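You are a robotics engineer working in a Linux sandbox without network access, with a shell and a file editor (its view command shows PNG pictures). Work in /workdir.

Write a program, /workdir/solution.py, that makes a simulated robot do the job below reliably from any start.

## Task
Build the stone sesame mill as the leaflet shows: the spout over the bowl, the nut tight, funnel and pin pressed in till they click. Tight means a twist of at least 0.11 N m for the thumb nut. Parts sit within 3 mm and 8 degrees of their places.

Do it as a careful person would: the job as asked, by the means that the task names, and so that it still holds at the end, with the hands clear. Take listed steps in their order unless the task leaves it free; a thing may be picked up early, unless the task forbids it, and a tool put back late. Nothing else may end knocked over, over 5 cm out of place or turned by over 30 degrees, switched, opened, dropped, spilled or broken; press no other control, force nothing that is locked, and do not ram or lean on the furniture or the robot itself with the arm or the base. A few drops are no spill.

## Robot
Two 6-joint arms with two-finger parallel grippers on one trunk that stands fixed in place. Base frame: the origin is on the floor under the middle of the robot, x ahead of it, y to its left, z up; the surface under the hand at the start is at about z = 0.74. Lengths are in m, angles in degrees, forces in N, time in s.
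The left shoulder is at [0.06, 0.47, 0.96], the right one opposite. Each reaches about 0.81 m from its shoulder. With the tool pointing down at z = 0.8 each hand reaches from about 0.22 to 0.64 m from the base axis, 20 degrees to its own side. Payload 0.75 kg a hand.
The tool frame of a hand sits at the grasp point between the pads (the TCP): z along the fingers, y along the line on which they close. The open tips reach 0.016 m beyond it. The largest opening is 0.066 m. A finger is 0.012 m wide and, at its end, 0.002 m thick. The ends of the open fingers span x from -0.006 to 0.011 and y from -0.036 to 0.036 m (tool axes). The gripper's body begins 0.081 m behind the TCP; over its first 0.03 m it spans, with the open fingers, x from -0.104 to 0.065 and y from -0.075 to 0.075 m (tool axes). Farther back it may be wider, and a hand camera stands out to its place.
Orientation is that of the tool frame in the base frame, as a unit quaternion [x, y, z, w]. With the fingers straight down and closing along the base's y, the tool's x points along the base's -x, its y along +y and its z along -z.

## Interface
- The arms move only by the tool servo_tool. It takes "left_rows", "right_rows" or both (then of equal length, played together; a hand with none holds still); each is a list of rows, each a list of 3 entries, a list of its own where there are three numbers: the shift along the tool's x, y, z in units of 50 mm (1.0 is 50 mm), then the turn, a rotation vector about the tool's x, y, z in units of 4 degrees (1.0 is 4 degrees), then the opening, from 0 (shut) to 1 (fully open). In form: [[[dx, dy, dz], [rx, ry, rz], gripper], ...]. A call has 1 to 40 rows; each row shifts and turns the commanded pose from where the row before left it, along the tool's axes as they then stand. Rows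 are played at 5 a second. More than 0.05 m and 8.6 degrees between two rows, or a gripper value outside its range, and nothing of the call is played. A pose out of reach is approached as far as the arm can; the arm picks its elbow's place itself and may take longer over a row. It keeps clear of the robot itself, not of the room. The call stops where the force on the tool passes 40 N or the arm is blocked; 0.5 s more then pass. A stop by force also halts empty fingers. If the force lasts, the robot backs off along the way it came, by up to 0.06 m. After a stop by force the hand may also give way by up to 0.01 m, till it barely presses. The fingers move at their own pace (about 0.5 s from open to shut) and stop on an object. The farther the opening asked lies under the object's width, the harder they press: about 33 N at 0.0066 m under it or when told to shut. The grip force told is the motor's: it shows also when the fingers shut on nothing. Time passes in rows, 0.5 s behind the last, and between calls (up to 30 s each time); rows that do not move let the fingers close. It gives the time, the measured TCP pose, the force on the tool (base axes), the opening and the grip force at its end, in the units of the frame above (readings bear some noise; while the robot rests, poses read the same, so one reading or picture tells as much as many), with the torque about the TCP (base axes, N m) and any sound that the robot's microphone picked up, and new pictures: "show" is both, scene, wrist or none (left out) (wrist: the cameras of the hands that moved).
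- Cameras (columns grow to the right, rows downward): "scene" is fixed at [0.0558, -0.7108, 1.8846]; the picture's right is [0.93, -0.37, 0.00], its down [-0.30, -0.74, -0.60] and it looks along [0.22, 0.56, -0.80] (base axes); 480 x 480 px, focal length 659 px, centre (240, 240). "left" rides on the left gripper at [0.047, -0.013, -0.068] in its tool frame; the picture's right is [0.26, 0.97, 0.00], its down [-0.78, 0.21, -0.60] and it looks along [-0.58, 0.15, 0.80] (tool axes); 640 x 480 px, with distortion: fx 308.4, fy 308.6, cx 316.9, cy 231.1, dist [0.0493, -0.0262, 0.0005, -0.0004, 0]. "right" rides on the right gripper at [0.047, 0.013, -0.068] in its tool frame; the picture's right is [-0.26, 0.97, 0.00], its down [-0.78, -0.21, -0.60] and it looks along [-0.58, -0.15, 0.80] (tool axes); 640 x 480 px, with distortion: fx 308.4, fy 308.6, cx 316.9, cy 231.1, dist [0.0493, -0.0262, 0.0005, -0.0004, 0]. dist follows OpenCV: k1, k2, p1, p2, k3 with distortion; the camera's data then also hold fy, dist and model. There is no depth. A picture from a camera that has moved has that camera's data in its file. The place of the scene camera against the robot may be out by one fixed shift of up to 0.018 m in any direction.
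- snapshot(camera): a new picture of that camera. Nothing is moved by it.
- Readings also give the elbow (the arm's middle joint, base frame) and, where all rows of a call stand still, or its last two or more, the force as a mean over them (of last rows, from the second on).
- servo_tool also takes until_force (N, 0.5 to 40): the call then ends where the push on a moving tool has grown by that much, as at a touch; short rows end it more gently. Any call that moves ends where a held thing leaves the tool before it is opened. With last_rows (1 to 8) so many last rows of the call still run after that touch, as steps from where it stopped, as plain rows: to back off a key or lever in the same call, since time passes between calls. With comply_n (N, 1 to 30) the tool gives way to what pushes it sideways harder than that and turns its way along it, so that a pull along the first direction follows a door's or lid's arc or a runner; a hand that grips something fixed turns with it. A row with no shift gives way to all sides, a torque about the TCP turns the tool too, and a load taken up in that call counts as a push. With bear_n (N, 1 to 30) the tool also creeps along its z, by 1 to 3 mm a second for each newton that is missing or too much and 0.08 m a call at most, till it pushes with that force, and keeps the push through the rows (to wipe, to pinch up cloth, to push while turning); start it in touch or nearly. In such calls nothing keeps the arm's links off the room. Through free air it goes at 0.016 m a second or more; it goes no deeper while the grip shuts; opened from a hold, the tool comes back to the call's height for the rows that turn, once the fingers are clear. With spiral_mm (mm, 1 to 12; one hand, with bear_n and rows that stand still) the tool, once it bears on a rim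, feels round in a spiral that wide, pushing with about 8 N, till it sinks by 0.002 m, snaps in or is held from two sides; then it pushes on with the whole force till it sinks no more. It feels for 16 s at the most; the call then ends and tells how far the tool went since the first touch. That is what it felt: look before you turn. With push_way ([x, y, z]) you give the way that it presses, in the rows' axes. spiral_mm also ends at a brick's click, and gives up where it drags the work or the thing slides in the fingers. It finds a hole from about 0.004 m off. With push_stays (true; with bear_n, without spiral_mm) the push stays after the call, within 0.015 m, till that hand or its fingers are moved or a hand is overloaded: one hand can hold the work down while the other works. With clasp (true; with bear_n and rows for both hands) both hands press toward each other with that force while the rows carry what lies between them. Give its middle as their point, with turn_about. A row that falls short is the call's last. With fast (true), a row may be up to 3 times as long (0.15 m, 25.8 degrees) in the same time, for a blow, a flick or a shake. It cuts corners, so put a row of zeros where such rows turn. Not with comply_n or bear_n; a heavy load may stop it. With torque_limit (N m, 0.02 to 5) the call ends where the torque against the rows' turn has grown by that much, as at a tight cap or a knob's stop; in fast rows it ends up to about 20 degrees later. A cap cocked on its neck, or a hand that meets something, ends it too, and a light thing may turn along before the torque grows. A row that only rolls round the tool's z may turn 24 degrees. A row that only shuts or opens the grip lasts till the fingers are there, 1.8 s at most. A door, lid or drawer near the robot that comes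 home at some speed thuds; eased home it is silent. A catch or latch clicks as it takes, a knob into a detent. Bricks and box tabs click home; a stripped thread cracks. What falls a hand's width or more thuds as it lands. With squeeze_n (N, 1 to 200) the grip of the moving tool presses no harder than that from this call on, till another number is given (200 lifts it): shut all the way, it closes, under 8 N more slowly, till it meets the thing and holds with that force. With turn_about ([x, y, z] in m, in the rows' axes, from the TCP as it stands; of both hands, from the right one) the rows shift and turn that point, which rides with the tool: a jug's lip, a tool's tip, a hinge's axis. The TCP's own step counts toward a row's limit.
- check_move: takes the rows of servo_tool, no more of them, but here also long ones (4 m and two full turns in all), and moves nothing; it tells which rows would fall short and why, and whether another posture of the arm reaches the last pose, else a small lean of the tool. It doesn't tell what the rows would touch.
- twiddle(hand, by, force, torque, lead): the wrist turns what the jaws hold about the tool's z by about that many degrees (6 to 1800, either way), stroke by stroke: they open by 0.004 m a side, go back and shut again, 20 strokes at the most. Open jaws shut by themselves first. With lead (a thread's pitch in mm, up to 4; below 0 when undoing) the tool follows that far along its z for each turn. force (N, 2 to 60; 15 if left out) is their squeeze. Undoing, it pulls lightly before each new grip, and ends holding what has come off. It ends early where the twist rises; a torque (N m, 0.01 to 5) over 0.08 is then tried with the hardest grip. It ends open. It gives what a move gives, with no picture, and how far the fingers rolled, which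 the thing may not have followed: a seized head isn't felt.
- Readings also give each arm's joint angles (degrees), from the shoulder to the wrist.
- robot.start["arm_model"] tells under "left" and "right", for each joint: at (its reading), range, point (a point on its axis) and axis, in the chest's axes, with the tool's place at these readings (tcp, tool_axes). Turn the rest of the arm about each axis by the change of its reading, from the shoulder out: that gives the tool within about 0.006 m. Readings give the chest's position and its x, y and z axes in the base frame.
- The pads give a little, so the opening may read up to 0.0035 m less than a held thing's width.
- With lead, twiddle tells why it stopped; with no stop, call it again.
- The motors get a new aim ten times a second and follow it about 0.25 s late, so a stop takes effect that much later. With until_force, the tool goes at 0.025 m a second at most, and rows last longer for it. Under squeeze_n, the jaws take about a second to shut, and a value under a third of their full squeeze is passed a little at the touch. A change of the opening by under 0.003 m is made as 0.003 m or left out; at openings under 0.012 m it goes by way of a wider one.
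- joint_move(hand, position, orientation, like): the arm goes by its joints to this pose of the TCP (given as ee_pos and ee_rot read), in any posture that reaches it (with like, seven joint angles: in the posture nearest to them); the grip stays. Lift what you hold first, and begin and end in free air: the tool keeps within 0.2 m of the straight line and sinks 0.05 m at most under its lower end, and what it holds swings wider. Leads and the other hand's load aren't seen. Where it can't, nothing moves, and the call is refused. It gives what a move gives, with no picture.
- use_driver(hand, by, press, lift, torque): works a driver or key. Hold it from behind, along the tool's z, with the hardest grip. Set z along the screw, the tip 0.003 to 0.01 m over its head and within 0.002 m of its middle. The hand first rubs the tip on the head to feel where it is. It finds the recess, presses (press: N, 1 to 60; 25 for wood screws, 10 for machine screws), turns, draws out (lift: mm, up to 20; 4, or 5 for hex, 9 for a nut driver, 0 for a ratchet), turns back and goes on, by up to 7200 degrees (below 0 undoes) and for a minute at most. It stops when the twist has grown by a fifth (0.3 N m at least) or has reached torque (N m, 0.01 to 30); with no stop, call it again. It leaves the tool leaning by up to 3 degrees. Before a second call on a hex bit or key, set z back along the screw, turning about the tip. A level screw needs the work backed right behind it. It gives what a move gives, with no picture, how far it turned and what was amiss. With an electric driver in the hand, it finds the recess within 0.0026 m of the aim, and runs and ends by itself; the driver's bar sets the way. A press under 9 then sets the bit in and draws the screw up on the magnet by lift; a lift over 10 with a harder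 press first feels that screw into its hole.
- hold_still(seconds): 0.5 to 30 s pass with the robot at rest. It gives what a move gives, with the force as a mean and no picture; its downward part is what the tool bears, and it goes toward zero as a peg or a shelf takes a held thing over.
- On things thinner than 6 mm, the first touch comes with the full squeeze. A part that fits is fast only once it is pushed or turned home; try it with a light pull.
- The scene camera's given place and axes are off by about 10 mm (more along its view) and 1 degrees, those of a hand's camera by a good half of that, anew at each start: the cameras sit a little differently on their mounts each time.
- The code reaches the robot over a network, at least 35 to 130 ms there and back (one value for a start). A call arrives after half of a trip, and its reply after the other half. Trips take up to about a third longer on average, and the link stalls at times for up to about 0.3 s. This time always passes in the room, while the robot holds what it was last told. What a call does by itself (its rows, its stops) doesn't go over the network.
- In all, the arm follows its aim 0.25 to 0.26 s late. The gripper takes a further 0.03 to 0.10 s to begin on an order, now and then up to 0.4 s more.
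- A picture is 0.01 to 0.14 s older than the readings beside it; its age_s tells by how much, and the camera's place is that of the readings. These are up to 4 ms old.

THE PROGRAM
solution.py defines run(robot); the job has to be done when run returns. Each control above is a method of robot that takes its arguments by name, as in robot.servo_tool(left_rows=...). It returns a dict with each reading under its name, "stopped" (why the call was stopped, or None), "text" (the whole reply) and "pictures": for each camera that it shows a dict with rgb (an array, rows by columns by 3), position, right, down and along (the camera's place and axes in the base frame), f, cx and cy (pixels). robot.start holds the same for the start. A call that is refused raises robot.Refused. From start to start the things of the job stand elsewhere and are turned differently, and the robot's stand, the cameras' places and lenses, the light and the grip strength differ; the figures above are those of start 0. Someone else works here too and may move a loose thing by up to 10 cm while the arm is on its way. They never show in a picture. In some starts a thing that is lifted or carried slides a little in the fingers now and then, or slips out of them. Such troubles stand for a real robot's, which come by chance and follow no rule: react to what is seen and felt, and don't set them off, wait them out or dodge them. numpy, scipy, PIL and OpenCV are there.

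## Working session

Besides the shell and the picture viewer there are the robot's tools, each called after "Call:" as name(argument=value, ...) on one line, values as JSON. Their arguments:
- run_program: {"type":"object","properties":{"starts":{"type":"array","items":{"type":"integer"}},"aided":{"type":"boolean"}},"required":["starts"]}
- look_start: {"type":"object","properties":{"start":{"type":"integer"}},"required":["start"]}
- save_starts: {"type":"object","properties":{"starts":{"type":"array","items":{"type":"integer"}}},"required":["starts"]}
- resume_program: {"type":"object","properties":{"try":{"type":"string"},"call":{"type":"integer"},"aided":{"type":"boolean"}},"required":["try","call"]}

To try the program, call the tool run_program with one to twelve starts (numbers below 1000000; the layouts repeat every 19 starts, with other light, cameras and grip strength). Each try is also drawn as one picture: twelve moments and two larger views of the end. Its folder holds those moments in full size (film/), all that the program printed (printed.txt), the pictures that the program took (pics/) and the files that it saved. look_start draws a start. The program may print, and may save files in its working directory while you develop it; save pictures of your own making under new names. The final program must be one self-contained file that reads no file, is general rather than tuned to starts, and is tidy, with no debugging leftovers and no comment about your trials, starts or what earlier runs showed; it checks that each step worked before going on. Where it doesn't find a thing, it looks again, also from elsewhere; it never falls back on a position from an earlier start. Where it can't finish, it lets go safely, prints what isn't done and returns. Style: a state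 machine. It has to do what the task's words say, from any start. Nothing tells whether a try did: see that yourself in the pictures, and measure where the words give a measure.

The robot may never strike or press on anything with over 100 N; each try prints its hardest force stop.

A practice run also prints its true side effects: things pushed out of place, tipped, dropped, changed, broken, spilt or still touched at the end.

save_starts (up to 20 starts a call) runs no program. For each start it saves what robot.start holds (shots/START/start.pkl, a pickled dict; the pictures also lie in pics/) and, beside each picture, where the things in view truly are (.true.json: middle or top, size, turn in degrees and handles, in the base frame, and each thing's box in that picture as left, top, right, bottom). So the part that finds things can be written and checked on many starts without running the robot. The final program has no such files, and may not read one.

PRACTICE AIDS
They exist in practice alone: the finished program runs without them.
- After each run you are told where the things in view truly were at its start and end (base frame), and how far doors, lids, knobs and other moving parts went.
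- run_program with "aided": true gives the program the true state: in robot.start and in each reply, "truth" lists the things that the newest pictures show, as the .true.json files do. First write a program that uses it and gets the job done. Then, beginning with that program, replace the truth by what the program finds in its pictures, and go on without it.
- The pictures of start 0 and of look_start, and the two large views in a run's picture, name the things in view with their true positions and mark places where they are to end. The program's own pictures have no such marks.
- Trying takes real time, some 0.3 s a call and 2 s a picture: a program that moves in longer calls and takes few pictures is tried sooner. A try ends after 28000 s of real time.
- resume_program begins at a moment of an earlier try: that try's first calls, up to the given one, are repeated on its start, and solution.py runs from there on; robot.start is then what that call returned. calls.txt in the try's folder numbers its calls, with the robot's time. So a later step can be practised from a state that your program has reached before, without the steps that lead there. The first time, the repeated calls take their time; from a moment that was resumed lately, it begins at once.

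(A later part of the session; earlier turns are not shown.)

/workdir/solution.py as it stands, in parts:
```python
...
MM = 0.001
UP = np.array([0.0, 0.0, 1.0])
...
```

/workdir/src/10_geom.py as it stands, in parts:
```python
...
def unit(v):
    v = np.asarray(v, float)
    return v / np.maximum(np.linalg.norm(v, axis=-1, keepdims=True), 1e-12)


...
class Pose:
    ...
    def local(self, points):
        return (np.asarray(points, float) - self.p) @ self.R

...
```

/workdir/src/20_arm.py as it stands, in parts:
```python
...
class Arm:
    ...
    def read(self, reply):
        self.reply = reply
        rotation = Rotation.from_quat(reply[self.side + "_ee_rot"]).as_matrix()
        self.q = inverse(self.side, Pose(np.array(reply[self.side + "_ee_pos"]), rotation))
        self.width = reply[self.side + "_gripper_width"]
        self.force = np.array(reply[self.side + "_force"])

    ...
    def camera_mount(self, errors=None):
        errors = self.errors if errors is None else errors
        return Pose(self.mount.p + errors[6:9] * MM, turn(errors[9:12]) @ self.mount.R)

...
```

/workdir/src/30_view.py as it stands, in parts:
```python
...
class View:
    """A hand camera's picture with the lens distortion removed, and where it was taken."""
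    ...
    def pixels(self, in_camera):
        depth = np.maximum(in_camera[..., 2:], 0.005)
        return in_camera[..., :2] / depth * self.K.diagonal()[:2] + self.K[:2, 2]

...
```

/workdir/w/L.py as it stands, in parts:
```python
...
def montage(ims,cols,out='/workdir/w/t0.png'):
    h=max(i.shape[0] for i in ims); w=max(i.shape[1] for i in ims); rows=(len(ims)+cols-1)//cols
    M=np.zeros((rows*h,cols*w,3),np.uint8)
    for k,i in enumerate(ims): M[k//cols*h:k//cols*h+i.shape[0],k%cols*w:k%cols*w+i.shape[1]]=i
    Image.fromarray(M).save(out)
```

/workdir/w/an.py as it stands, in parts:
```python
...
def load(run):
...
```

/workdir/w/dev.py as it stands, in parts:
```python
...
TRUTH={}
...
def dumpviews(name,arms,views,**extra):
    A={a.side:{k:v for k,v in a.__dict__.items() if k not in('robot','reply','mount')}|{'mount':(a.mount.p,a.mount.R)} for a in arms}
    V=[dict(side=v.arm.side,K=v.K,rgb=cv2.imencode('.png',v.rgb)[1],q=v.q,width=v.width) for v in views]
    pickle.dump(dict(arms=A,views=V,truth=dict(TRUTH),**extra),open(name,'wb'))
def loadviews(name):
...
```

```bash
cd /workdir; cat src/20_arm.py src/30_view.py src/35_calib.py; cat w/dev.py w/L.py w/mk.sh
```

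```text
# ---------------------------------------------------------------- one arm

FULL_OPENING = 0.066
CAMERA_PLACE = {"left": np.array([0.0475, -0.0126, -0.0678]), "right": np.array([0.0475, 0.0126, -0.0678])}
SAG = np.array([0.0, 0.9, 0.4, 0.0, 0.0, 0.0])


def camera_axes(picture):
    axes = np.array([picture["right"], picture["down"], picture["along"]]).T
    return Rotation.from_matrix(axes).as_matrix()


class Arm:
    """Moves one arm in true coordinates.

    `errors` holds six joint offsets, the camera's shift (mm) and turn on its mount, and
    the shoulder's shift (mm). `aim` is the commanded joint vector, `q` the one read.
    """

    def __init__(self, robot, side):
        self.robot, self.side = robot, side
        self.errors = np.zeros(15)
        self.opening = FULL_OPENING
        self.read(robot.start)
        self.aim = self.q.copy()
        picture, tool = robot.start["pictures"][side], forward(side, self.q)
        self.mount = Pose(CAMERA_PLACE[side], tool.R.T @ camera_axes(picture))
        self.picture_shift = picture["position"] - tool.place(self.mount.p)

    def read(self, reply):
        self.reply = reply
        rotation = Rotation.from_quat(reply[self.side + "_ee_rot"]).as_matrix()
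        self.q = inverse(self.side, Pose(np.array(reply[self.side + "_ee_pos"]), rotation))
        self.width = reply[self.side + "_gripper_width"]
        self.force = np.array(reply[self.side + "_force"])

    def tool_at(self, q, errors=None):
        errors = self.errors if errors is None else errors
        return forward(self.side, q + errors[:6]).moved(errors[12:] * MM)

    def camera_mount(self, errors=None):
        errors = self.errors if errors is None else errors
        return Pose(self.mount.p + errors[6:9] * MM, turn(errors[9:12]) @ self.mount.R)

    def joints_for(self, pose):
        return inverse(self.side, pose.moved(-self.errors[12:] * MM)) - self.errors[:6]

    @property
    def pose(self):
        return self.tool_at(self.q)

    def snapshot(self):
        return View(self, self.robot.snapshot(camera=self.side)["pictures"][self.side])

    def play(self, postures, opening=None, rest=0, **options):
        """Sends one row for each joint vector, then `rest` rows that stand still."""
        if opening is not None:
            self.opening = float(np.clip(opening, 0.0, FULL_OPENING))
        postures = list(postures) + [postures[-1] if len(postures) else self.aim] * rest
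        for first in range(0, len(postures), 40):
            batch = postures[first:first + 40]
            poses = [forward(self.side, q) for q in [self.aim] + batch]
            steps = [a.inverse() @ b for a, b in zip(poses, poses[1:])]
            rows = [[(s.p / 0.05).tolist(), (turn_of(s.R) / 4).tolist(), self.opening / FULL_OPENING] for s in steps]
            self.read(self.robot.servo_tool(**{self.side + "_rows": rows}, **options))
            self.aim = batch[-1].copy()
            if self.reply["stopped"] or "out of reach" in self.reply["text"]:
                self.aim = self.q - SAG
                return False
        return True

    def between(self, start, goal, pace=1.0):
        """Joint vectors on the straight way in joint space, close enough together to be rows."""
        for count in itertools.count(1):
            postures = [start + (goal - start) * k / count for k in range(count + 1)]
            poses = [forward(self.side, q) for q in postures]
            if all(np.linalg.norm(b.p - a.p) < 0.045 * pace and np.linalg.norm(turn_of(a.R.T @ b.R)) < 8.0 * pace
                   for a, b in zip(poses, poses[1:])):
                return postures[1:]

    def anchor(self):
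        """Makes the commanded pose known again after a call that changed it."""
        pose = forward(self.side, self.aim)
        self.read(self.robot.joint_move(hand=self.side, position=pose.p.tolist(),
                                        orientation=Rotation.from_matrix(pose.R).as_quat().tolist()))


# ---------------------------------------------------------------- pictures

class View:
    """A hand camera's picture with the lens distortion removed, and where it was taken."""

    def __init__(self, arm, picture):
        self.arm, self.width = arm, arm.width
        self.K = np.array([[picture["f"], 0, picture["cx"] - 0.5], [0, picture["fy"], picture["cy"] - 0.5], [0, 0, 1]])
        maps = cv2.initUndistortRectifyMap(self.K, np.array(picture["dist"]), None, self.K,
                                           picture["rgb"].shape[1::-1], cv2.CV_32FC1)
        self.rgb = cv2.remap(np.ascontiguousarray(picture["rgb"]), *maps, cv2.INTER_CUBIC,
                             borderMode=cv2.BORDER_REPLICATE)
        given = Pose(picture["position"] - arm.picture_shift, camera_axes(picture))
        self.q = inverse(arm.side, given @ arm.mount.inverse())

    @property
    def tool(self):
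        return self.arm.tool_at(self.q)

    @property
    def camera(self):
        return self.tool @ self.arm.camera_mount()

    def pixels(self, in_camera):
        depth = np.maximum(in_camera[..., 2:], 0.005)
        return in_camera[..., :2] / depth * self.K.diagonal()[:2] + self.K[:2, 2]

    def project(self, points):
        return self.pixels(self.camera.local(points))


# ---------------------------------------------------------------- self-calibration

ERROR_SPREAD = np.array([1.5, 0.4, 0.5, 3.5, 1.5, 2.5, 4.0, 4.0, 4.0, 0.35, 0.35, 0.35, 0.5, 0.5, 0.5])
VIEW_SPREAD = np.array([0.2 * MM] * 3 + [np.radians(0.03)] * 3)


def feature_tracks(views):
    """Surface marks seen in three or more views, as lists of (view number, ray at unit depth)."""
    sift = cv2.SIFT_create(1200, contrastThreshold=0.012, enable_precise_upscale=True)
    rays, marks = [], []
    for view in views:
        free = (~view.finger_mask(margin=30)).astype(np.uint8)
        spots, descriptors = sift.detectAndCompute(cv2.cvtColor(view.rgb, cv2.COLOR_RGB2GRAY), free)
        rays.append((np.array([s.pt for s in spots]).reshape(-1, 2) - view.K[:2, 2]) / view.K.diagonal()[:2])
        marks.append(np.sqrt(descriptors / descriptors.sum(1, keepdims=True)) if len(spots) > 20 else None)
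    parent = {}

    def root(node):
        while parent.setdefault(node, node) != node:
            node = parent[node]
        return node

    for i, j in itertools.combinations(range(len(views)), 2):
        if marks[i] is None or marks[j] is None:
            continue
        gap = 1 - marks[i] @ marks[j].T
        rows, best = np.arange(len(gap)), gap.argmin(1)
        nearest = gap[rows, best]
        gap[rows, best] = 1
        pairs = np.c_[rows, best][nearest < 0.6 * gap.min(1)]
        pairs = pairs[np.unique(pairs[:, 1], return_index=True)[1]]
        directions = [unit(np.c_[rays[k][pairs[:, n]], np.ones(len(pairs))] @ views[k].camera.R.T)
                      for n, k in enumerate((i, j))]
        baseline = unit(views[i].camera.p - views[j].camera.p)
        pairs = pairs[np.abs(np.cross(*directions) @ baseline) < 0.17]
        if len(pairs) < 15:
            continue
        _, agree = cv2.findEssentialMat(rays[i][pairs[:, 0]], rays[j][pairs[:, 1]], np.eye(3),
                                        cv2.USAC_DEFAULT, 0.999, 0.003, 400)
        if agree is not None and agree.sum() >= 13:
            for a, b in pairs[agree.ravel() > 0]:
                parent[root((i, a))] = root((j, b))
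    groups = {}
    for node in list(parent):
        groups.setdefault(root(node), []).append(node)
    return [[(i, rays[i][k]) for i, k in group] for group in groups.values()
            if len(group) >= 3 and len({i for i, _ in group}) == len(group)]


def triangulate(cameras, track):
    normal, target = np.zeros((3, 3)), np.zeros(3)
    for i, ray in track:
        direction = unit(cameras[i].R @ np.r_[ray, 1.0])
        across = np.eye(3) - np.outer(direction, direction)
        normal += across
        target += across @ cameras[i].p
    return np.linalg.solve(normal, target) if np.linalg.eigvalsh(normal)[0] > 0.02 else None


def calibrate(arms, views):
    """Bundle adjustment for both arms' joint offsets and camera mounts.

    Returns the median miss in pixels and the covariance of the arms' errors.
    """
    cameras = [view.camera for view in views]
    points, seen = [], []
    for track in feature_tracks(views):
        point = triangulate(cameras, track)
        if point is not None and 0.1 < point[0] < 1.0 and abs(point[1]) < 0.9 and 0.65 < point[2] < 1.05:
            seen += [(i, len(points), *ray) for i, ray in track]
            points.append(point)
    if len(points) < 60:
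        return np.inf, None
    points, seen = np.array(points), np.array(seen)
    shot, mark, rays = seen[:, 0].astype(int), seen[:, 1].astype(int), seen[:, 2:]
    count, focal = len(views), views[0].K[0, 0]
    spread = np.r_[ERROR_SPREAD, ERROR_SPREAD, np.tile(VIEW_SPREAD, count)]
    state = np.r_[arms[0].errors, arms[1].errors, np.zeros(6 * count)]
    for step in range(28):
        places, axes, chain = [], [], np.zeros((6 * count, len(state)))
        for i, view in enumerate(views):
            first = 15 * arms.index(view.arm)
            errors, own = state[first:first + 15], state[30 + 6 * i:36 + 6 * i]
            camera, *nudged = [view.arm.tool_at(view.q, e) @ view.arm.camera_mount(e)
                               for e in np.vstack([errors, errors + 0.01 * np.eye(15)])]
            chain[6 * i:6 * i + 6, first:first + 15] = np.array(
                [np.r_[n.p - camera.p, np.radians(turn_of(n.R @ camera.R.T))] for n in nudged]).T / 0.01
            chain[6 * i:6 * i + 6, 30 + 6 * i:36 + 6 * i] = np.eye(6)
            places.append(camera.p + own[:3])
            axes.append(turn(np.degrees(own[3:])) @ camera.R)
        offset, axes = points[mark] - np.array(places)[shot], np.array(axes)[shot]
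        local = np.einsum("nji,nj->ni", axes, offset)
        depth = np.maximum(local[:, 2:], 0.03)
        miss = (local[:, :2] / depth - rays) * focal
        slope = np.concatenate([np.broadcast_to(np.eye(2), (len(miss), 2, 2)), -(local[:, :2] / depth)[..., None]], 2)
        by_point = focal / depth[..., None] * slope @ axes.transpose(0, 2, 1)
        by_view = np.concatenate([-by_point, np.cross(offset[:, None], by_point) * -1], 2)
        weight = 1 / (1 + (miss ** 2).sum(1) / max(0.5, 25 * 0.7 ** step) ** 2) / 0.5 ** 2
        point_block, view_block = np.tile(np.eye(3), (len(points), 1, 1)), np.zeros((count, 6, 6))
        point_pull, view_pull = np.zeros((len(points), 3)), np.zeros((count, 6))
        mixed = np.zeros((count, len(points), 6, 3))
        np.add.at(point_block, mark, np.einsum("n,nki,nkj->nij", weight, by_point, by_point))
        np.add.at(view_block, shot, np.einsum("n,nki,nkj->nij", weight, by_view, by_view))
        np.add.at(point_pull, mark, np.einsum("n,nki,nk->ni", weight, by_point, miss))
        np.add.at(view_pull, shot, np.einsum("n,nki,nk->ni", weight, by_view, miss))
        mixed[shot, mark] = np.einsum("n,nki,nkj->nij", weight, by_view, by_point)
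        point_inverse = np.linalg.inv(point_block)
        flat, reduced = [m.transpose(0, 2, 1, 3).reshape(6 * count, -1) for m in (mixed, mixed @ point_inverse)]
        normal = chain.T @ (block_diag(*view_block) - reduced @ flat.T) @ chain + np.diag(spread ** -2)
        pull = chain.T @ (view_pull.ravel() - reduced @ point_pull.ravel()) + state / spread ** 2
        change = -np.linalg.solve(normal, pull)
        state = state + change
        points -= np.einsum("nij,nj->ni", point_inverse, point_pull + (flat.T @ chain @ change).reshape(-1, 3))
    arms[0].errors, arms[1].errors = state[:15], state[15:30]
    calibrate.info = (points, np.bincount(shot[np.linalg.norm(miss, axis=1) < 1], minlength=count), state[30:].reshape(-1, 6))  # DEV
    return np.median(np.linalg.norm(miss, axis=1)), np.linalg.inv(normal)[:30, :30]


import pickle, time, os, json
np.set_printoptions(precision=4, suppress=True, linewidth=170)
def plog(*a):
    with open('log.txt','a') as f: print(*a,file=f)
TRUTH={}
class Tap:
    "counts calls and keeps the truth"
    def __init__(s,robot):
        s.r=robot; s.start=robot.start; s.Refused=robot.Refused; s.n=0; s.note(robot.start); s.pics=[]
    def note(s,rep):
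        for t in rep.get('truth',[]) or []: TRUTH[t['name']]=t
    def __getattr__(s,name):
        f=getattr(s.r,name)
        def call(**kw):
            rep=f(**kw); s.n+=1; s.note(rep)
            t=rep.get('text','')
            odd=[l for l in t.split('\n') if not l.startswith(('left_','right_','chest','time','taken')) and 'joints allow' not in l]
            if odd or rep.get('stopped'): plog('   call',s.n,name,'stopped:',rep.get('stopped'),odd)
            return rep
        return call
def strip(arm):
    a=object.__new__(Arm); a.__dict__.update({k:v for k,v in arm.__dict__.items() if k not in('robot','reply')}); return a
def dumpviews(name,arms,views,**extra):
    A={a.side:{k:v for k,v in a.__dict__.items() if k not in('robot','reply','mount')}|{'mount':(a.mount.p,a.mount.R)} for a in arms}
    V=[dict(side=v.arm.side,K=v.K,rgb=cv2.imencode('.png',v.rgb)[1],q=v.q,width=v.width) for v in views]
    pickle.dump(dict(arms=A,views=V,truth=dict(TRUTH),**extra),open(name,'wb'))
def loadviews(name):
    D=pickle.load(open(name,'rb')); arms={}
    for s,d in D['arms'].items():
        a=object.__new__(Arm); a.__dict__.update(d); a.mount=Pose(*d['mount']); arms[s]=a
    V=[]
    for d in D['views']:
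        v=object.__new__(View); v.arm=arms[d['side']]; v.K=d['K']; v.rgb=cv2.imdecode(d['rgb'],1); v.q=d['q']; v.width=d['width']; V.append(v)
    return arms,V,D
import glob,sys
for _f in sorted(glob.glob('/workdir/src/*.py'))+['/workdir/w/dev.py']: exec(compile(open(_f).read(),_f,'exec'))
from PIL import Image, ImageDraw
def montage(ims,cols,out='/workdir/w/t0.png'):
    h=max(i.shape[0] for i in ims); w=max(i.shape[1] for i in ims); rows=(len(ims)+cols-1)//cols
    M=np.zeros((rows*h,cols*w,3),np.uint8)
    for k,i in enumerate(ims): M[k//cols*h:k//cols*h+i.shape[0],k%cols*w:k%cols*w+i.shape[1]]=i
    Image.fromarray(M).save(out)
#!/bin/bash
cat "$@" > /workdir/solution.py
```

```bash
cd /workdir; cat w/e1.py; cat w/cal007.py; cat w/t.py; ls start0/pics shots/0/pics runs/005_start13 runs/005_start13/pics runs/006_start13/pics; cat shots/0/pics/*scene*.true.json | head -80
```

```text
def run(robot):
    robot=Tap(robot); arms=[Arm(robot,s) for s in('left','right')]; views=[]
    for A in arms:
        sg=1 if A.side=='left' else -1
        A.play(A.between(A.aim,A.joints_for(Pose(np.array([0.35,0.3*sg,1.05]),leaning(0,0)))))
    for A in arms:
        sg=1 if A.side=='left' else -1
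        A.play(A.between(A.aim,A.joints_for(Pose(np.array([0.64,0.36*sg,1.02]),leaning(0,60)))))
        for w in (0.066,0.05,0.035,0.02,0.0):
            A.play([],opening=w,rest=5); views.append(A.snapshot())
    dumpviews('v.pkl',arms,views)
exec(open('w/L.py').read())
class FR: pass
import cProfile
for s in map(int,sys.argv[1:]):
    log=pickle.load(open(f'runs/007_start{s}/log.pkl','rb')); r=FR(); r.start=log[0][3]
    arms=[Arm(r,x) for x in('left','right')]
    V=[View(arms[h=='right'],b['pictures'][h]) for h,q,cp,a,b in log[1:]]
    for A in arms:
        st=np.stack([v.rgb.max(2) for v in V if v.arm is A]); m=cv2.dilate((np.percentile(st,75,axis=0)<95).astype(np.uint8),np.ones((15,15),np.uint8))>0
        for v in V:
            if v.arm is A: v.finger_mask=lambda margin,m=m:m
    for sub in (V[:],):
        for A in arms: A.errors=np.zeros(15)
        t=time.time(); e,C=calibrate(arms,sub); print(s,len(sub),'px',e,'t',time.time()-t,len(calibrate.info[0]),calibrate.info[2].std(0)*[1e3,1e3,1e3,57,57,57])
        for A in arms: print('   ',A.errors.round(2))
    print('   sd',np.sqrt(C.diagonal())[:15].round(2))
    for t in r.start['truth']: TRUTH[t['name']]=t
    dumpviews(f'w/cal{s}.pkl',arms,V,points=calibrate.info[0])
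exec(open('w/L.py').read())
VS=[]
for s in (13,2,7):
    arms,_,_=loadviews(f'w/cal{s}.pkl'); a2,V,_=loadviews(f'runs/010_start{s}/v.pkl')
    for v in V: v.arm.errors=arms[v.arm.side].errors
    VS+=V
# corners of the tips: extremes of the dark silhouettes
xs=np.arange(-40,45,1.0); ys=np.arange(-3,60,1.0); zs=np.arange(-80,24,1.0)
G=np.stack(np.meshgrid(xs,ys,zs,indexing='ij'),-1).reshape(-1,3)*MM
miss=np.zeros(len(G)); seen=np.zeros(len(G))
for v in VS:
    if v.arm.side=='left': continue
    g=v.rgb.max(2); bg=g>70
    for sg in (1,-1):
        P=G*[1,sg,1]+[0,sg*v.width/2,0]; L=v.arm.camera_mount().local(P); uv=np.round(v.pixels(L)).astype(int)
        ok=(L[:,2]>0.006)&(uv[:,0]>=0)&(uv[:,0]<640)&(uv[:,1]>=0)&(uv[:,1]<480)
        miss[ok]+=bg[uv[ok,1],uv[ok,0]]; seen+=ok
print([round(v.width,4) for v in VS[:5]])
O=((miss<=2)&(seen>3)).reshape(len(xs),len(ys),len(zs))
for z in (20,18,17,16,15,14,12,10,5,0,-5,-10,-20,-30,-40,-50,-60):
    S=O[:,:,list(zs).index(z)]
    print(z,[(int(y),int(xs[S[:,k]].min()),int(xs[S[:,k]].max())) for k,y in enumerate(ys) if S[:,k].any() and (y in(-2,-1,0,1,2,3,4,6,8) or y%5==0)])
runs/005_start13:
calls.txt
film
film.png
log.pkl
pics
printed.txt
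solution.py

runs/005_start13/pics:
000_left.json
000_left.png
000_right.json
000_right.png
000_scene.json
000_scene.png
004_left.json
004_left.png
007_left.json
007_left.png
009_left.json
009_left.png
011_left.json
011_left.png
014_left.json
014_left.png
016_left.json
016_left.png
018_left.json
018_left.png
020_left.json
020_left.png
023_left.json
023_left.png
026_left.json
026_left.png
029_left.json
029_left.png
031_left.json
031_left.png
033_left.json
033_left.png
037_right.json
037_right.png
039_right.json
039_right.png
041_right.json
041_right.png
045_right.json
045_right.png
047_right.json
047_right.png
049_right.json
049_right.png
053_right.json
053_right.png
055_right.json
055_right.png
057_right.json
057_right.png
061_right.json
061_right.png
063_right.json
063_right.png
066_right.json
066_right.png
069_right.json
069_right.png
071_right.json
071_right.png
074_right.json
074_right.png
077_right.json
077_right.png
079_right.json
079_right.png

runs/006_start13/pics:
000_left.json
000_left.png
000_right.json
000_right.png
000_scene.json
000_scene.png
004_right.json
004_right.png
007_right.json
007_right.png
009_right.json
009_right.png
011_right.json
011_right.png
015_right.json
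015_right.png
017_right.json
017_right.png
019_right.json
019_right.png
022_right.json
022_right.png
025_right.json
025_right.png
028_right.json
028_right.png
031_right.json
031_right.png
033_right.json
033_right.png
036_right.json
036_right.png
038_right.json
038_right.png
041_right.json
041_right.png
043_right.json
043_right.png
047_right.json
047_right.png
049_right.json
049_right.png
051_right.json
051_right.png

shots/0/pics:
000_left.json
000_left.png
000_left.true.json
000_right.json
000_right.png
000_right.true.json
000_scene.json
000_scene.png
000_scene.true.json

start0/pics:
000_left.json
000_left.png
000_right.json
000_right.png
000_scene.json
000_scene.png
{"time_s": 0.0, "things": [{"name": "mill base", "centre": [0.434, 0.054, 0.826], "size": [0.23, 0.15, 0.172], "yaw": 173.0, "tilt": 0, "foot_top_z": [0.74, 0.912], "box": [205, 189, 331, 275]}, {"name": "sesame bowl", "centre": [0.37, -0.089, 0.765], "size": [0.058, 0.058, 0.034], "yaw": 14.0, "tilt": 0, "foot_top_z": [0.748, 0.782], "box": [252, 277, 282, 308]}, {"name": "catch pan", "centre": [0.354, 0.315, 0.756], "size": [0.168, 0.14, 0.017], "yaw": -83.0, "tilt": 0, "foot_top_z": [0.748, 0.765], "box": [155, 132, 216, 187]}, {"name": "furrowed millstone", "centre": [0.513, 0.457, 0.765], "size": [0.099, 0.099, 0.036], "yaw": -128.0, "tilt": 8, "foot_top_z": [0.737, 0.792], "box": [215, 87, 251, 118]}, {"name": "runner stone", "centre": [0.54, 0.243, 0.769], "size": [0.1, 0.1, 0.042], "yaw": 79.0, "tilt": 0, "foot_top_z": [0.748, 0.79], "box": [272, 137, 299, 174]}, {"name": "brass collar", "centre": [0.296, -0.296, 0.754], "size": [0.026, 0.025, 0.012], "yaw": 95.0, "tilt": 0, "foot_top_z": [0.748, 0.76], "box": [268, 395, 283, 411]}, {"name": "wooden grip", "centre": [0.439, -0.284, 0.771], "size":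 [0.022, 0.022, 0.046], "yaw": -93.0, "tilt": 0, "foot_top_z": [0.748, 0.794], "box": [339, 354, 353, 375]}, {"name": "thumb nut", "centre": [0.466, -0.376, 0.748], "size": [0.03, 0.03, 0.016], "yaw": 66.0, "tilt": 0, "foot_top_z": [0.74, 0.756], "box": [373, 400, 391, 418]}, {"name": "copper funnel", "centre": [0.613, -0.073, 0.752], "size": [0.034, 0.032, 0.044], "yaw": -142.0, "tilt": 71, "foot_top_z": [0.73, 0.775], "box": [358, 240, 382, 261]}, {"name": "handle pin", "centre": [0.461, -0.153, 0.756], "size": [0.018, 0.018, 0.056], "yaw": 61.0, "tilt": 96, "foot_top_z": [0.744, 0.768], "box": [318, 295, 328, 321]}, {"name": "mill fittings board", "centre": [0.414, -0.2, 0.751], "size": [0.25, 0.27, 0.022], "yaw": -93.0, "tilt": 0, "foot_top_z": [0.74, 0.762], "box": [236, 267, 406, 422]}, {"name": "millstone board", "centre": [0.436, 0.315, 0.744], "size": [0.26, 0.27, 0.008], "yaw": -89.0, "tilt": 0, "foot_top_z": [0.74, 0.748], "box": [150, 102, 275, 211]}, {"name": "sesame mill leaflet", "centre": [0.75, 0.043, 0.873], "size": [0.42, 0.193, 0.265], "yaw": -91.0, "tilt": 0, "foot_top_z": [0.74, 1.005], "box": [319, 37, 480, 285]}]}
```

View /workdir/start0/pics/000_scene.png

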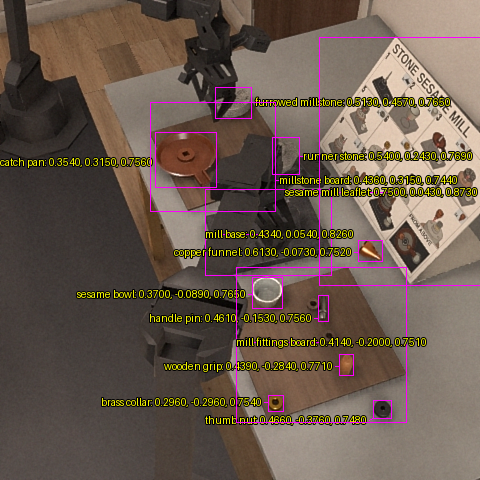

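```bash
cd /workdir; cat > w/t.py <<'E'
exec(open('w/L.py').read())
arms,V,D=loadviews('w/cal13.pkl')
out=[]
for f in ('runs/005_start13/log.pkl','runs/006_start13/log.pkl'):
    log=pickle.load(open(f,'rb'))
    for e in log:
        if not isinstance(e,tuple) or len(e)!=3: print('skip',type(e)); continue
        name,a,b=e
        if b is None or 'pictures' not in b: continue
        for side,p in b['pictures'].items():
            if side in arms:
                v=View(arms[side],p); v.width=a[side+'_gripper_width']; v.name=name; v.src=f[5:8]; out.append(v)
print([(i,v.src,v.name,v.arm.side) for i,v in enumerate(out)])
for k,t in D['truth'].items(): print(k,t['centre'],t['size'],t['yaw'],t['tilt'])
TRUTH.update(D['truth'])
dumpviews('w/close13.pkl',list(arms.values()),out,names=[(v.src,v.name) for v in out])
montage([cv2.resize(v.rgb,None,fx=.5,fy=.5,interpolation=cv2.INTER_AREA) for v in out[:30]],5)
E
python3 w/t.py
```

```text
[(0, '005', 'catch pan', 'left'), (1, '005', 'catch pan', 'left'), (2, '005', 'catch pan', 'left'), (3, '005', 'catch pan', 'left'), (4, '005', 'runner stone', 'left'), (5, '005', 'runner stone', 'left'), (6, '005', 'runner stone', 'left'), (7, '005', 'furrowed millstone', 'left'), (8, '005', 'furrowed millstone', 'left'), (9, '005', 'mill base', 'left'), (10, '005', 'mill base', 'left'), (11, '005', 'mill base', 'left'), (12, '005', 'mill base', 'left'), (13, '005', 'sesame bowl', 'right'), (14, '005', 'sesame bowl', 'right'), (15, '005', 'sesame bowl', 'right'), (16, '005', 'thumb nut', 'right'), (17, '005', 'thumb nut', 'right'), (18, '005', 'thumb nut', 'right'), (19, '005', 'handle pin', 'right'), (20, '005', 'handle pin', 'right'), (21, '005', 'handle pin', 'right'), (22, '005', 'brass collar', 'right'), (23, '005', 'brass collar', 'right'),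 (24, '005', 'wooden grip', 'right'), (25, '005', 'wooden grip', 'right'), (26, '005', 'wooden grip', 'right'), (27, '005', 'copper funnel', 'right'), (28, '005', 'copper funnel', 'right'), (29, '005', 'copper funnel', 'right'), (30, '006', 'thumb nut', 'right'), (31, '006', 'thumb nut', 'right'), (32, '006', 'thumb nut', 'right'), (33, '006', 'thumb nut', 'right'), (34, '006', 'handle pin', 'right'), (35, '006', 'handle pin', 'right'), (36, '006', 'handle pin', 'right'), (37, '006', 'brass collar', 'right'), (38, '006', 'brass collar', 'right'), (39, '006', 'wooden grip', 'right'), (40, '006', 'wooden grip', 'right'), (41, '006', 'wooden grip', 'right'), (42, '006', 'copper funnel', 'right'), (43, '006', 'copper funnel', 'right'), (44, '006', 'copper funnel', 'right'), (45, '006', 'copper funnel', 'right'), (46, '006', 'sesame bowl', 'right'), (47, '006', 'sesame bowl', 'right'), (48, '006', 'sesame bowl', 'right')]
mill base [0.498, 0.057, 0.826] [0.23, 0.15, 0.172] -86.0 0
sesame bowl [0.385, -0.387, 0.757] [0.058, 0.058, 0.034] -101.0 0
catch pan [0.453, 0.376, 0.756] [0.168, 0.14, 0.017] -95.0 0
furrowed millstone [0.644, 0.425, 0.766] [0.099, 0.099, 0.036] 119.0 0
runner stone [0.574, 0.291, 0.769] [0.1, 0.1, 0.042] -95.0 0
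brass collar [0.544, -0.096, 0.754] [0.026, 0.025, 0.012] 79.0 0
wooden grip [0.494, -0.294, 0.771] [0.022, 0.022, 0.046] -158.0 0
thumb nut [0.478, -0.405, 0.748] [0.03, 0.03, 0.016] 147.0 0
copper funnel [0.426, -0.238, 0.76] [0.034, 0.032, 0.044] -156.0 71
handle pin [0.494, -0.181, 0.756] [0.018, 0.018, 0.056] -57.0 96
millstone board [0.504, 0.36, 0.744] [0.26, 0.27, 0.008] -95.0 0
mill fittings board [0.505, -0.215, 0.751] [0.25, 0.27, 0.022] -90.0 0
```

View /workdir/w/t0.png

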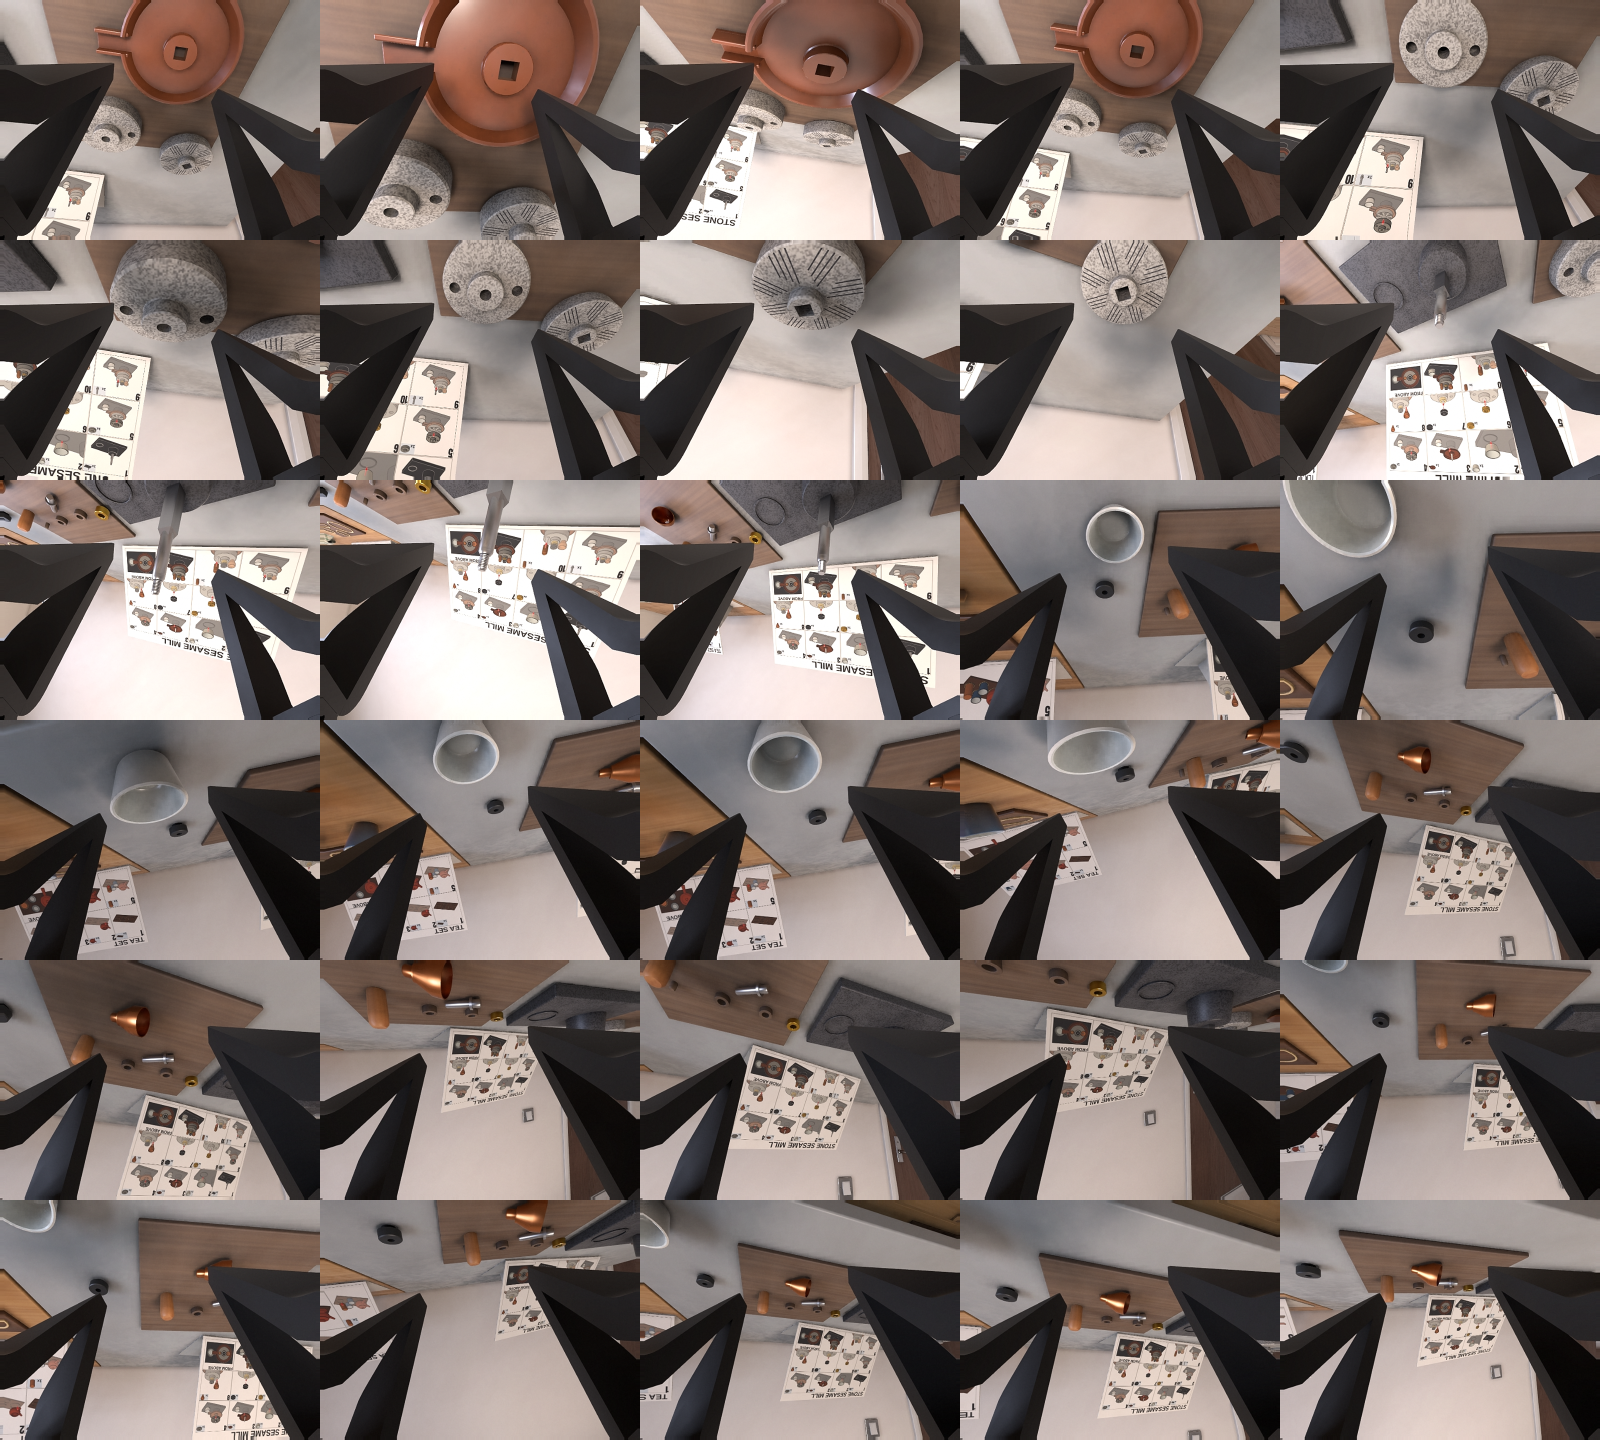

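```bash
cd /workdir; cat > w/t.py <<'E'
exec(open('w/L.py').read())
arms,_,_=loadviews(f'w/cal13.pkl'); a2,V,_=loadviews(f'runs/010_start13/v.pkl')
for v in V: v.arm.errors=arms[v.arm.side].errors
ims=[]
for v in (V[0],V[2],V[4],V[5],V[7],V[9]):
    im=(255*(v.rgb/255.)**0.6).astype(np.uint8).copy()
    for sg in (1,-1):
        for (x,y,z) in [(8,0,16),(-4,0,16),(13,0,0),(19,0,-20),(26,0,-40),(0,0,0)]:
            P=np.array([x,sg*y,z])*MM+[0,sg*v.width/2,0]; uv=v.pixels(v.arm.camera_mount().local(P))
            cv2.circle(im,tuple(int(c) for c in uv),3,(255,0,0) if x else (0,255,0),-1)
    ims.append(im)
montage(ims,3)
E
python3 w/t.py
```

```text
(no output)
```

View /workdir/w/t0.png

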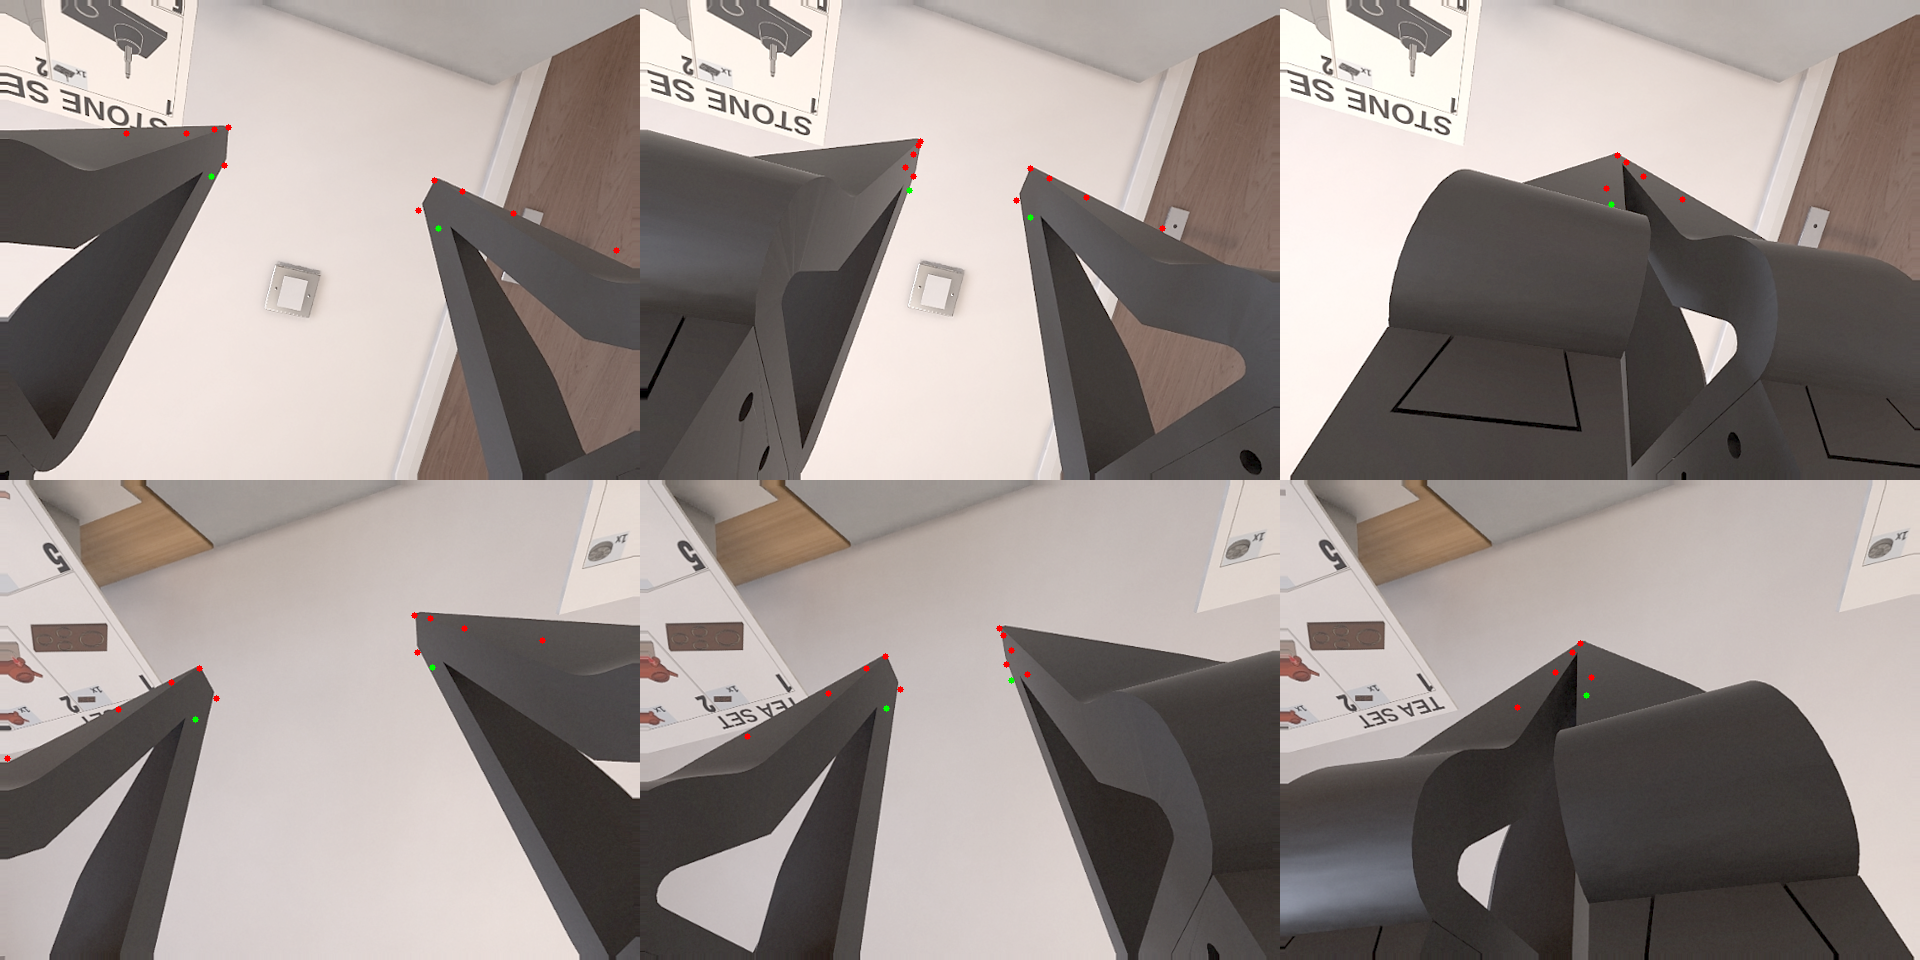

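```bash
cd /workdir; cat > w/t.py <<'E'
exec(open('w/L.py').read())
arms,_,_=loadviews(f'w/cal13.pkl'); a2,V,_=loadviews(f'runs/010_start13/v.pkl')
for v in V: v.arm.errors=arms[v.arm.side].errors
def bp(v,uv,y):
    m=v.arm.camera_mount(); d=m.R@np.r_[(np.array(uv)-v.K[:2,2])/v.K.diagonal()[:2],1]; t=(y-m.p[1])/d[1]; return ((m.p+t*d)*1e3).round(1)
v=V[0]; print(v.width)
for uv in [(228,127),(225,163),(145,315),(62,462),(203,172),(55,437)]: print('L near',uv,bp(v,uv,-v.width/2))
for uv in [(434,180),(422,203),(457,340),(492,478),(451,227),(520,472),(513,212),(590,260)]: print('L far',uv,bp(v,uv,v.width/2))
v=V[5]
for uv in [(415,133),(418,168),(500,325),(580,475),(443,183)]: print('R near',uv,bp(v,uv,v.width/2))
for uv in [(199,188),(213,212),(183,345),(153,478),(182,238),(120,473),(118,228)]: print('R far',uv,bp(v,uv,-v.width/2))
E
python3 w/t.py
```

```text
0.066
L near (228, 127) [  8.4 -33.   15.5]
L near (225, 163) [ -3.3 -33.   16.1]
L near (145, 315) [ -6.3 -33.  -39.9]
L near (62, 462) [ -5.7 -33.  -61. ]
L near (203, 172) [  5.6 -33.   -8.4]
L near (55, 437) [ -0.3 -33.  -60.4]
L far (434, 180) [ 7.7 33.  16.7]
L far (422, 203) [-1.1 33.  16.4]
L far (457, 340) [-11.1  33.  -30.1]
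L far (492, 478) [-16.5  33.  -55.2]
L far (451, 227) [ 4.  33.  -4.4]
L far (520, 472) [ -9.3  33.  -56.2]
L far (513, 212) [ 19.2  33.  -19.5]
L far (590, 260) [ 22.7  33.  -38.3]
R near (415, 133) [ 9.  33.  14.8]
R near (418, 168) [-1.5 33.  14.3]
R near (500, 325) [ -5.9  33.  -37. ]
R near (580, 475) [ -7.1  33.  -57.1]
R near (443, 183) [ 6.  33.  -8.5]
R far (199, 188) [  8.3 -33.   15.8]
R far (213, 212) [ -1.2 -33.   16.1]
R far (183, 345) [-11.  -33.  -26.7]
R far (153, 478) [-16.6 -33.  -50.7]
R far (182, 238) [  4.5 -33.   -4.8]
R far (120, 473) [ -8.  -33.  -52.2]
R far (118, 228) [ 19.3 -33.  -19.7]
```

```bash
cd /workdir; cat >> w/L.py <<'E'
def facing(v,centre,half,n=400,up=UP,gamma=1.0):
    "re-rendered picture looking straight at centre, world up on top; returns image and projector"
    c=v.camera; z=unit(np.array(centre)-c.p); x=unit(np.cross(z,up)); y=np.cross(z,x); R=np.c_[x,y,z]
    f=n/2/half*np.linalg.norm(np.array(centre)-c.p); K=np.array([[f,0,n/2],[0,f,n/2],[0,0,1]])
    H=v.K@c.R.T@R@np.linalg.inv(K)
    im=cv2.warpPerspective(v.rgb,H,(n,n),flags=cv2.WARP_INVERSE_MAP|cv2.INTER_CUBIC)
    if gamma!=1: im=(255*(im/255.)**gamma).astype(np.uint8)
    def pr(P):
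        L=(np.asarray(P)-c.p)@R; return L[...,:2]/L[...,2:]*f+n/2
    return im,pr
E
cat > w/t.py <<'E'
exec(open('w/L.py').read())
arms,V,D=loadviews('w/close13.pkl'); T=D['truth']
ims=[]
for i,(s,n) in enumerate(D['names']):
    if s=='006':
        im,_=facing(V[i],T[n]['centre'],0.035 if n!='sesame bowl' else .05,n=380,gamma=.8); cv2.putText(im,str(i),(5,20),0,.7,(255,255,0),2); ims.append(im)
montage(ims,5)
E
python3 w/t.py
```

```text
(no output)
```

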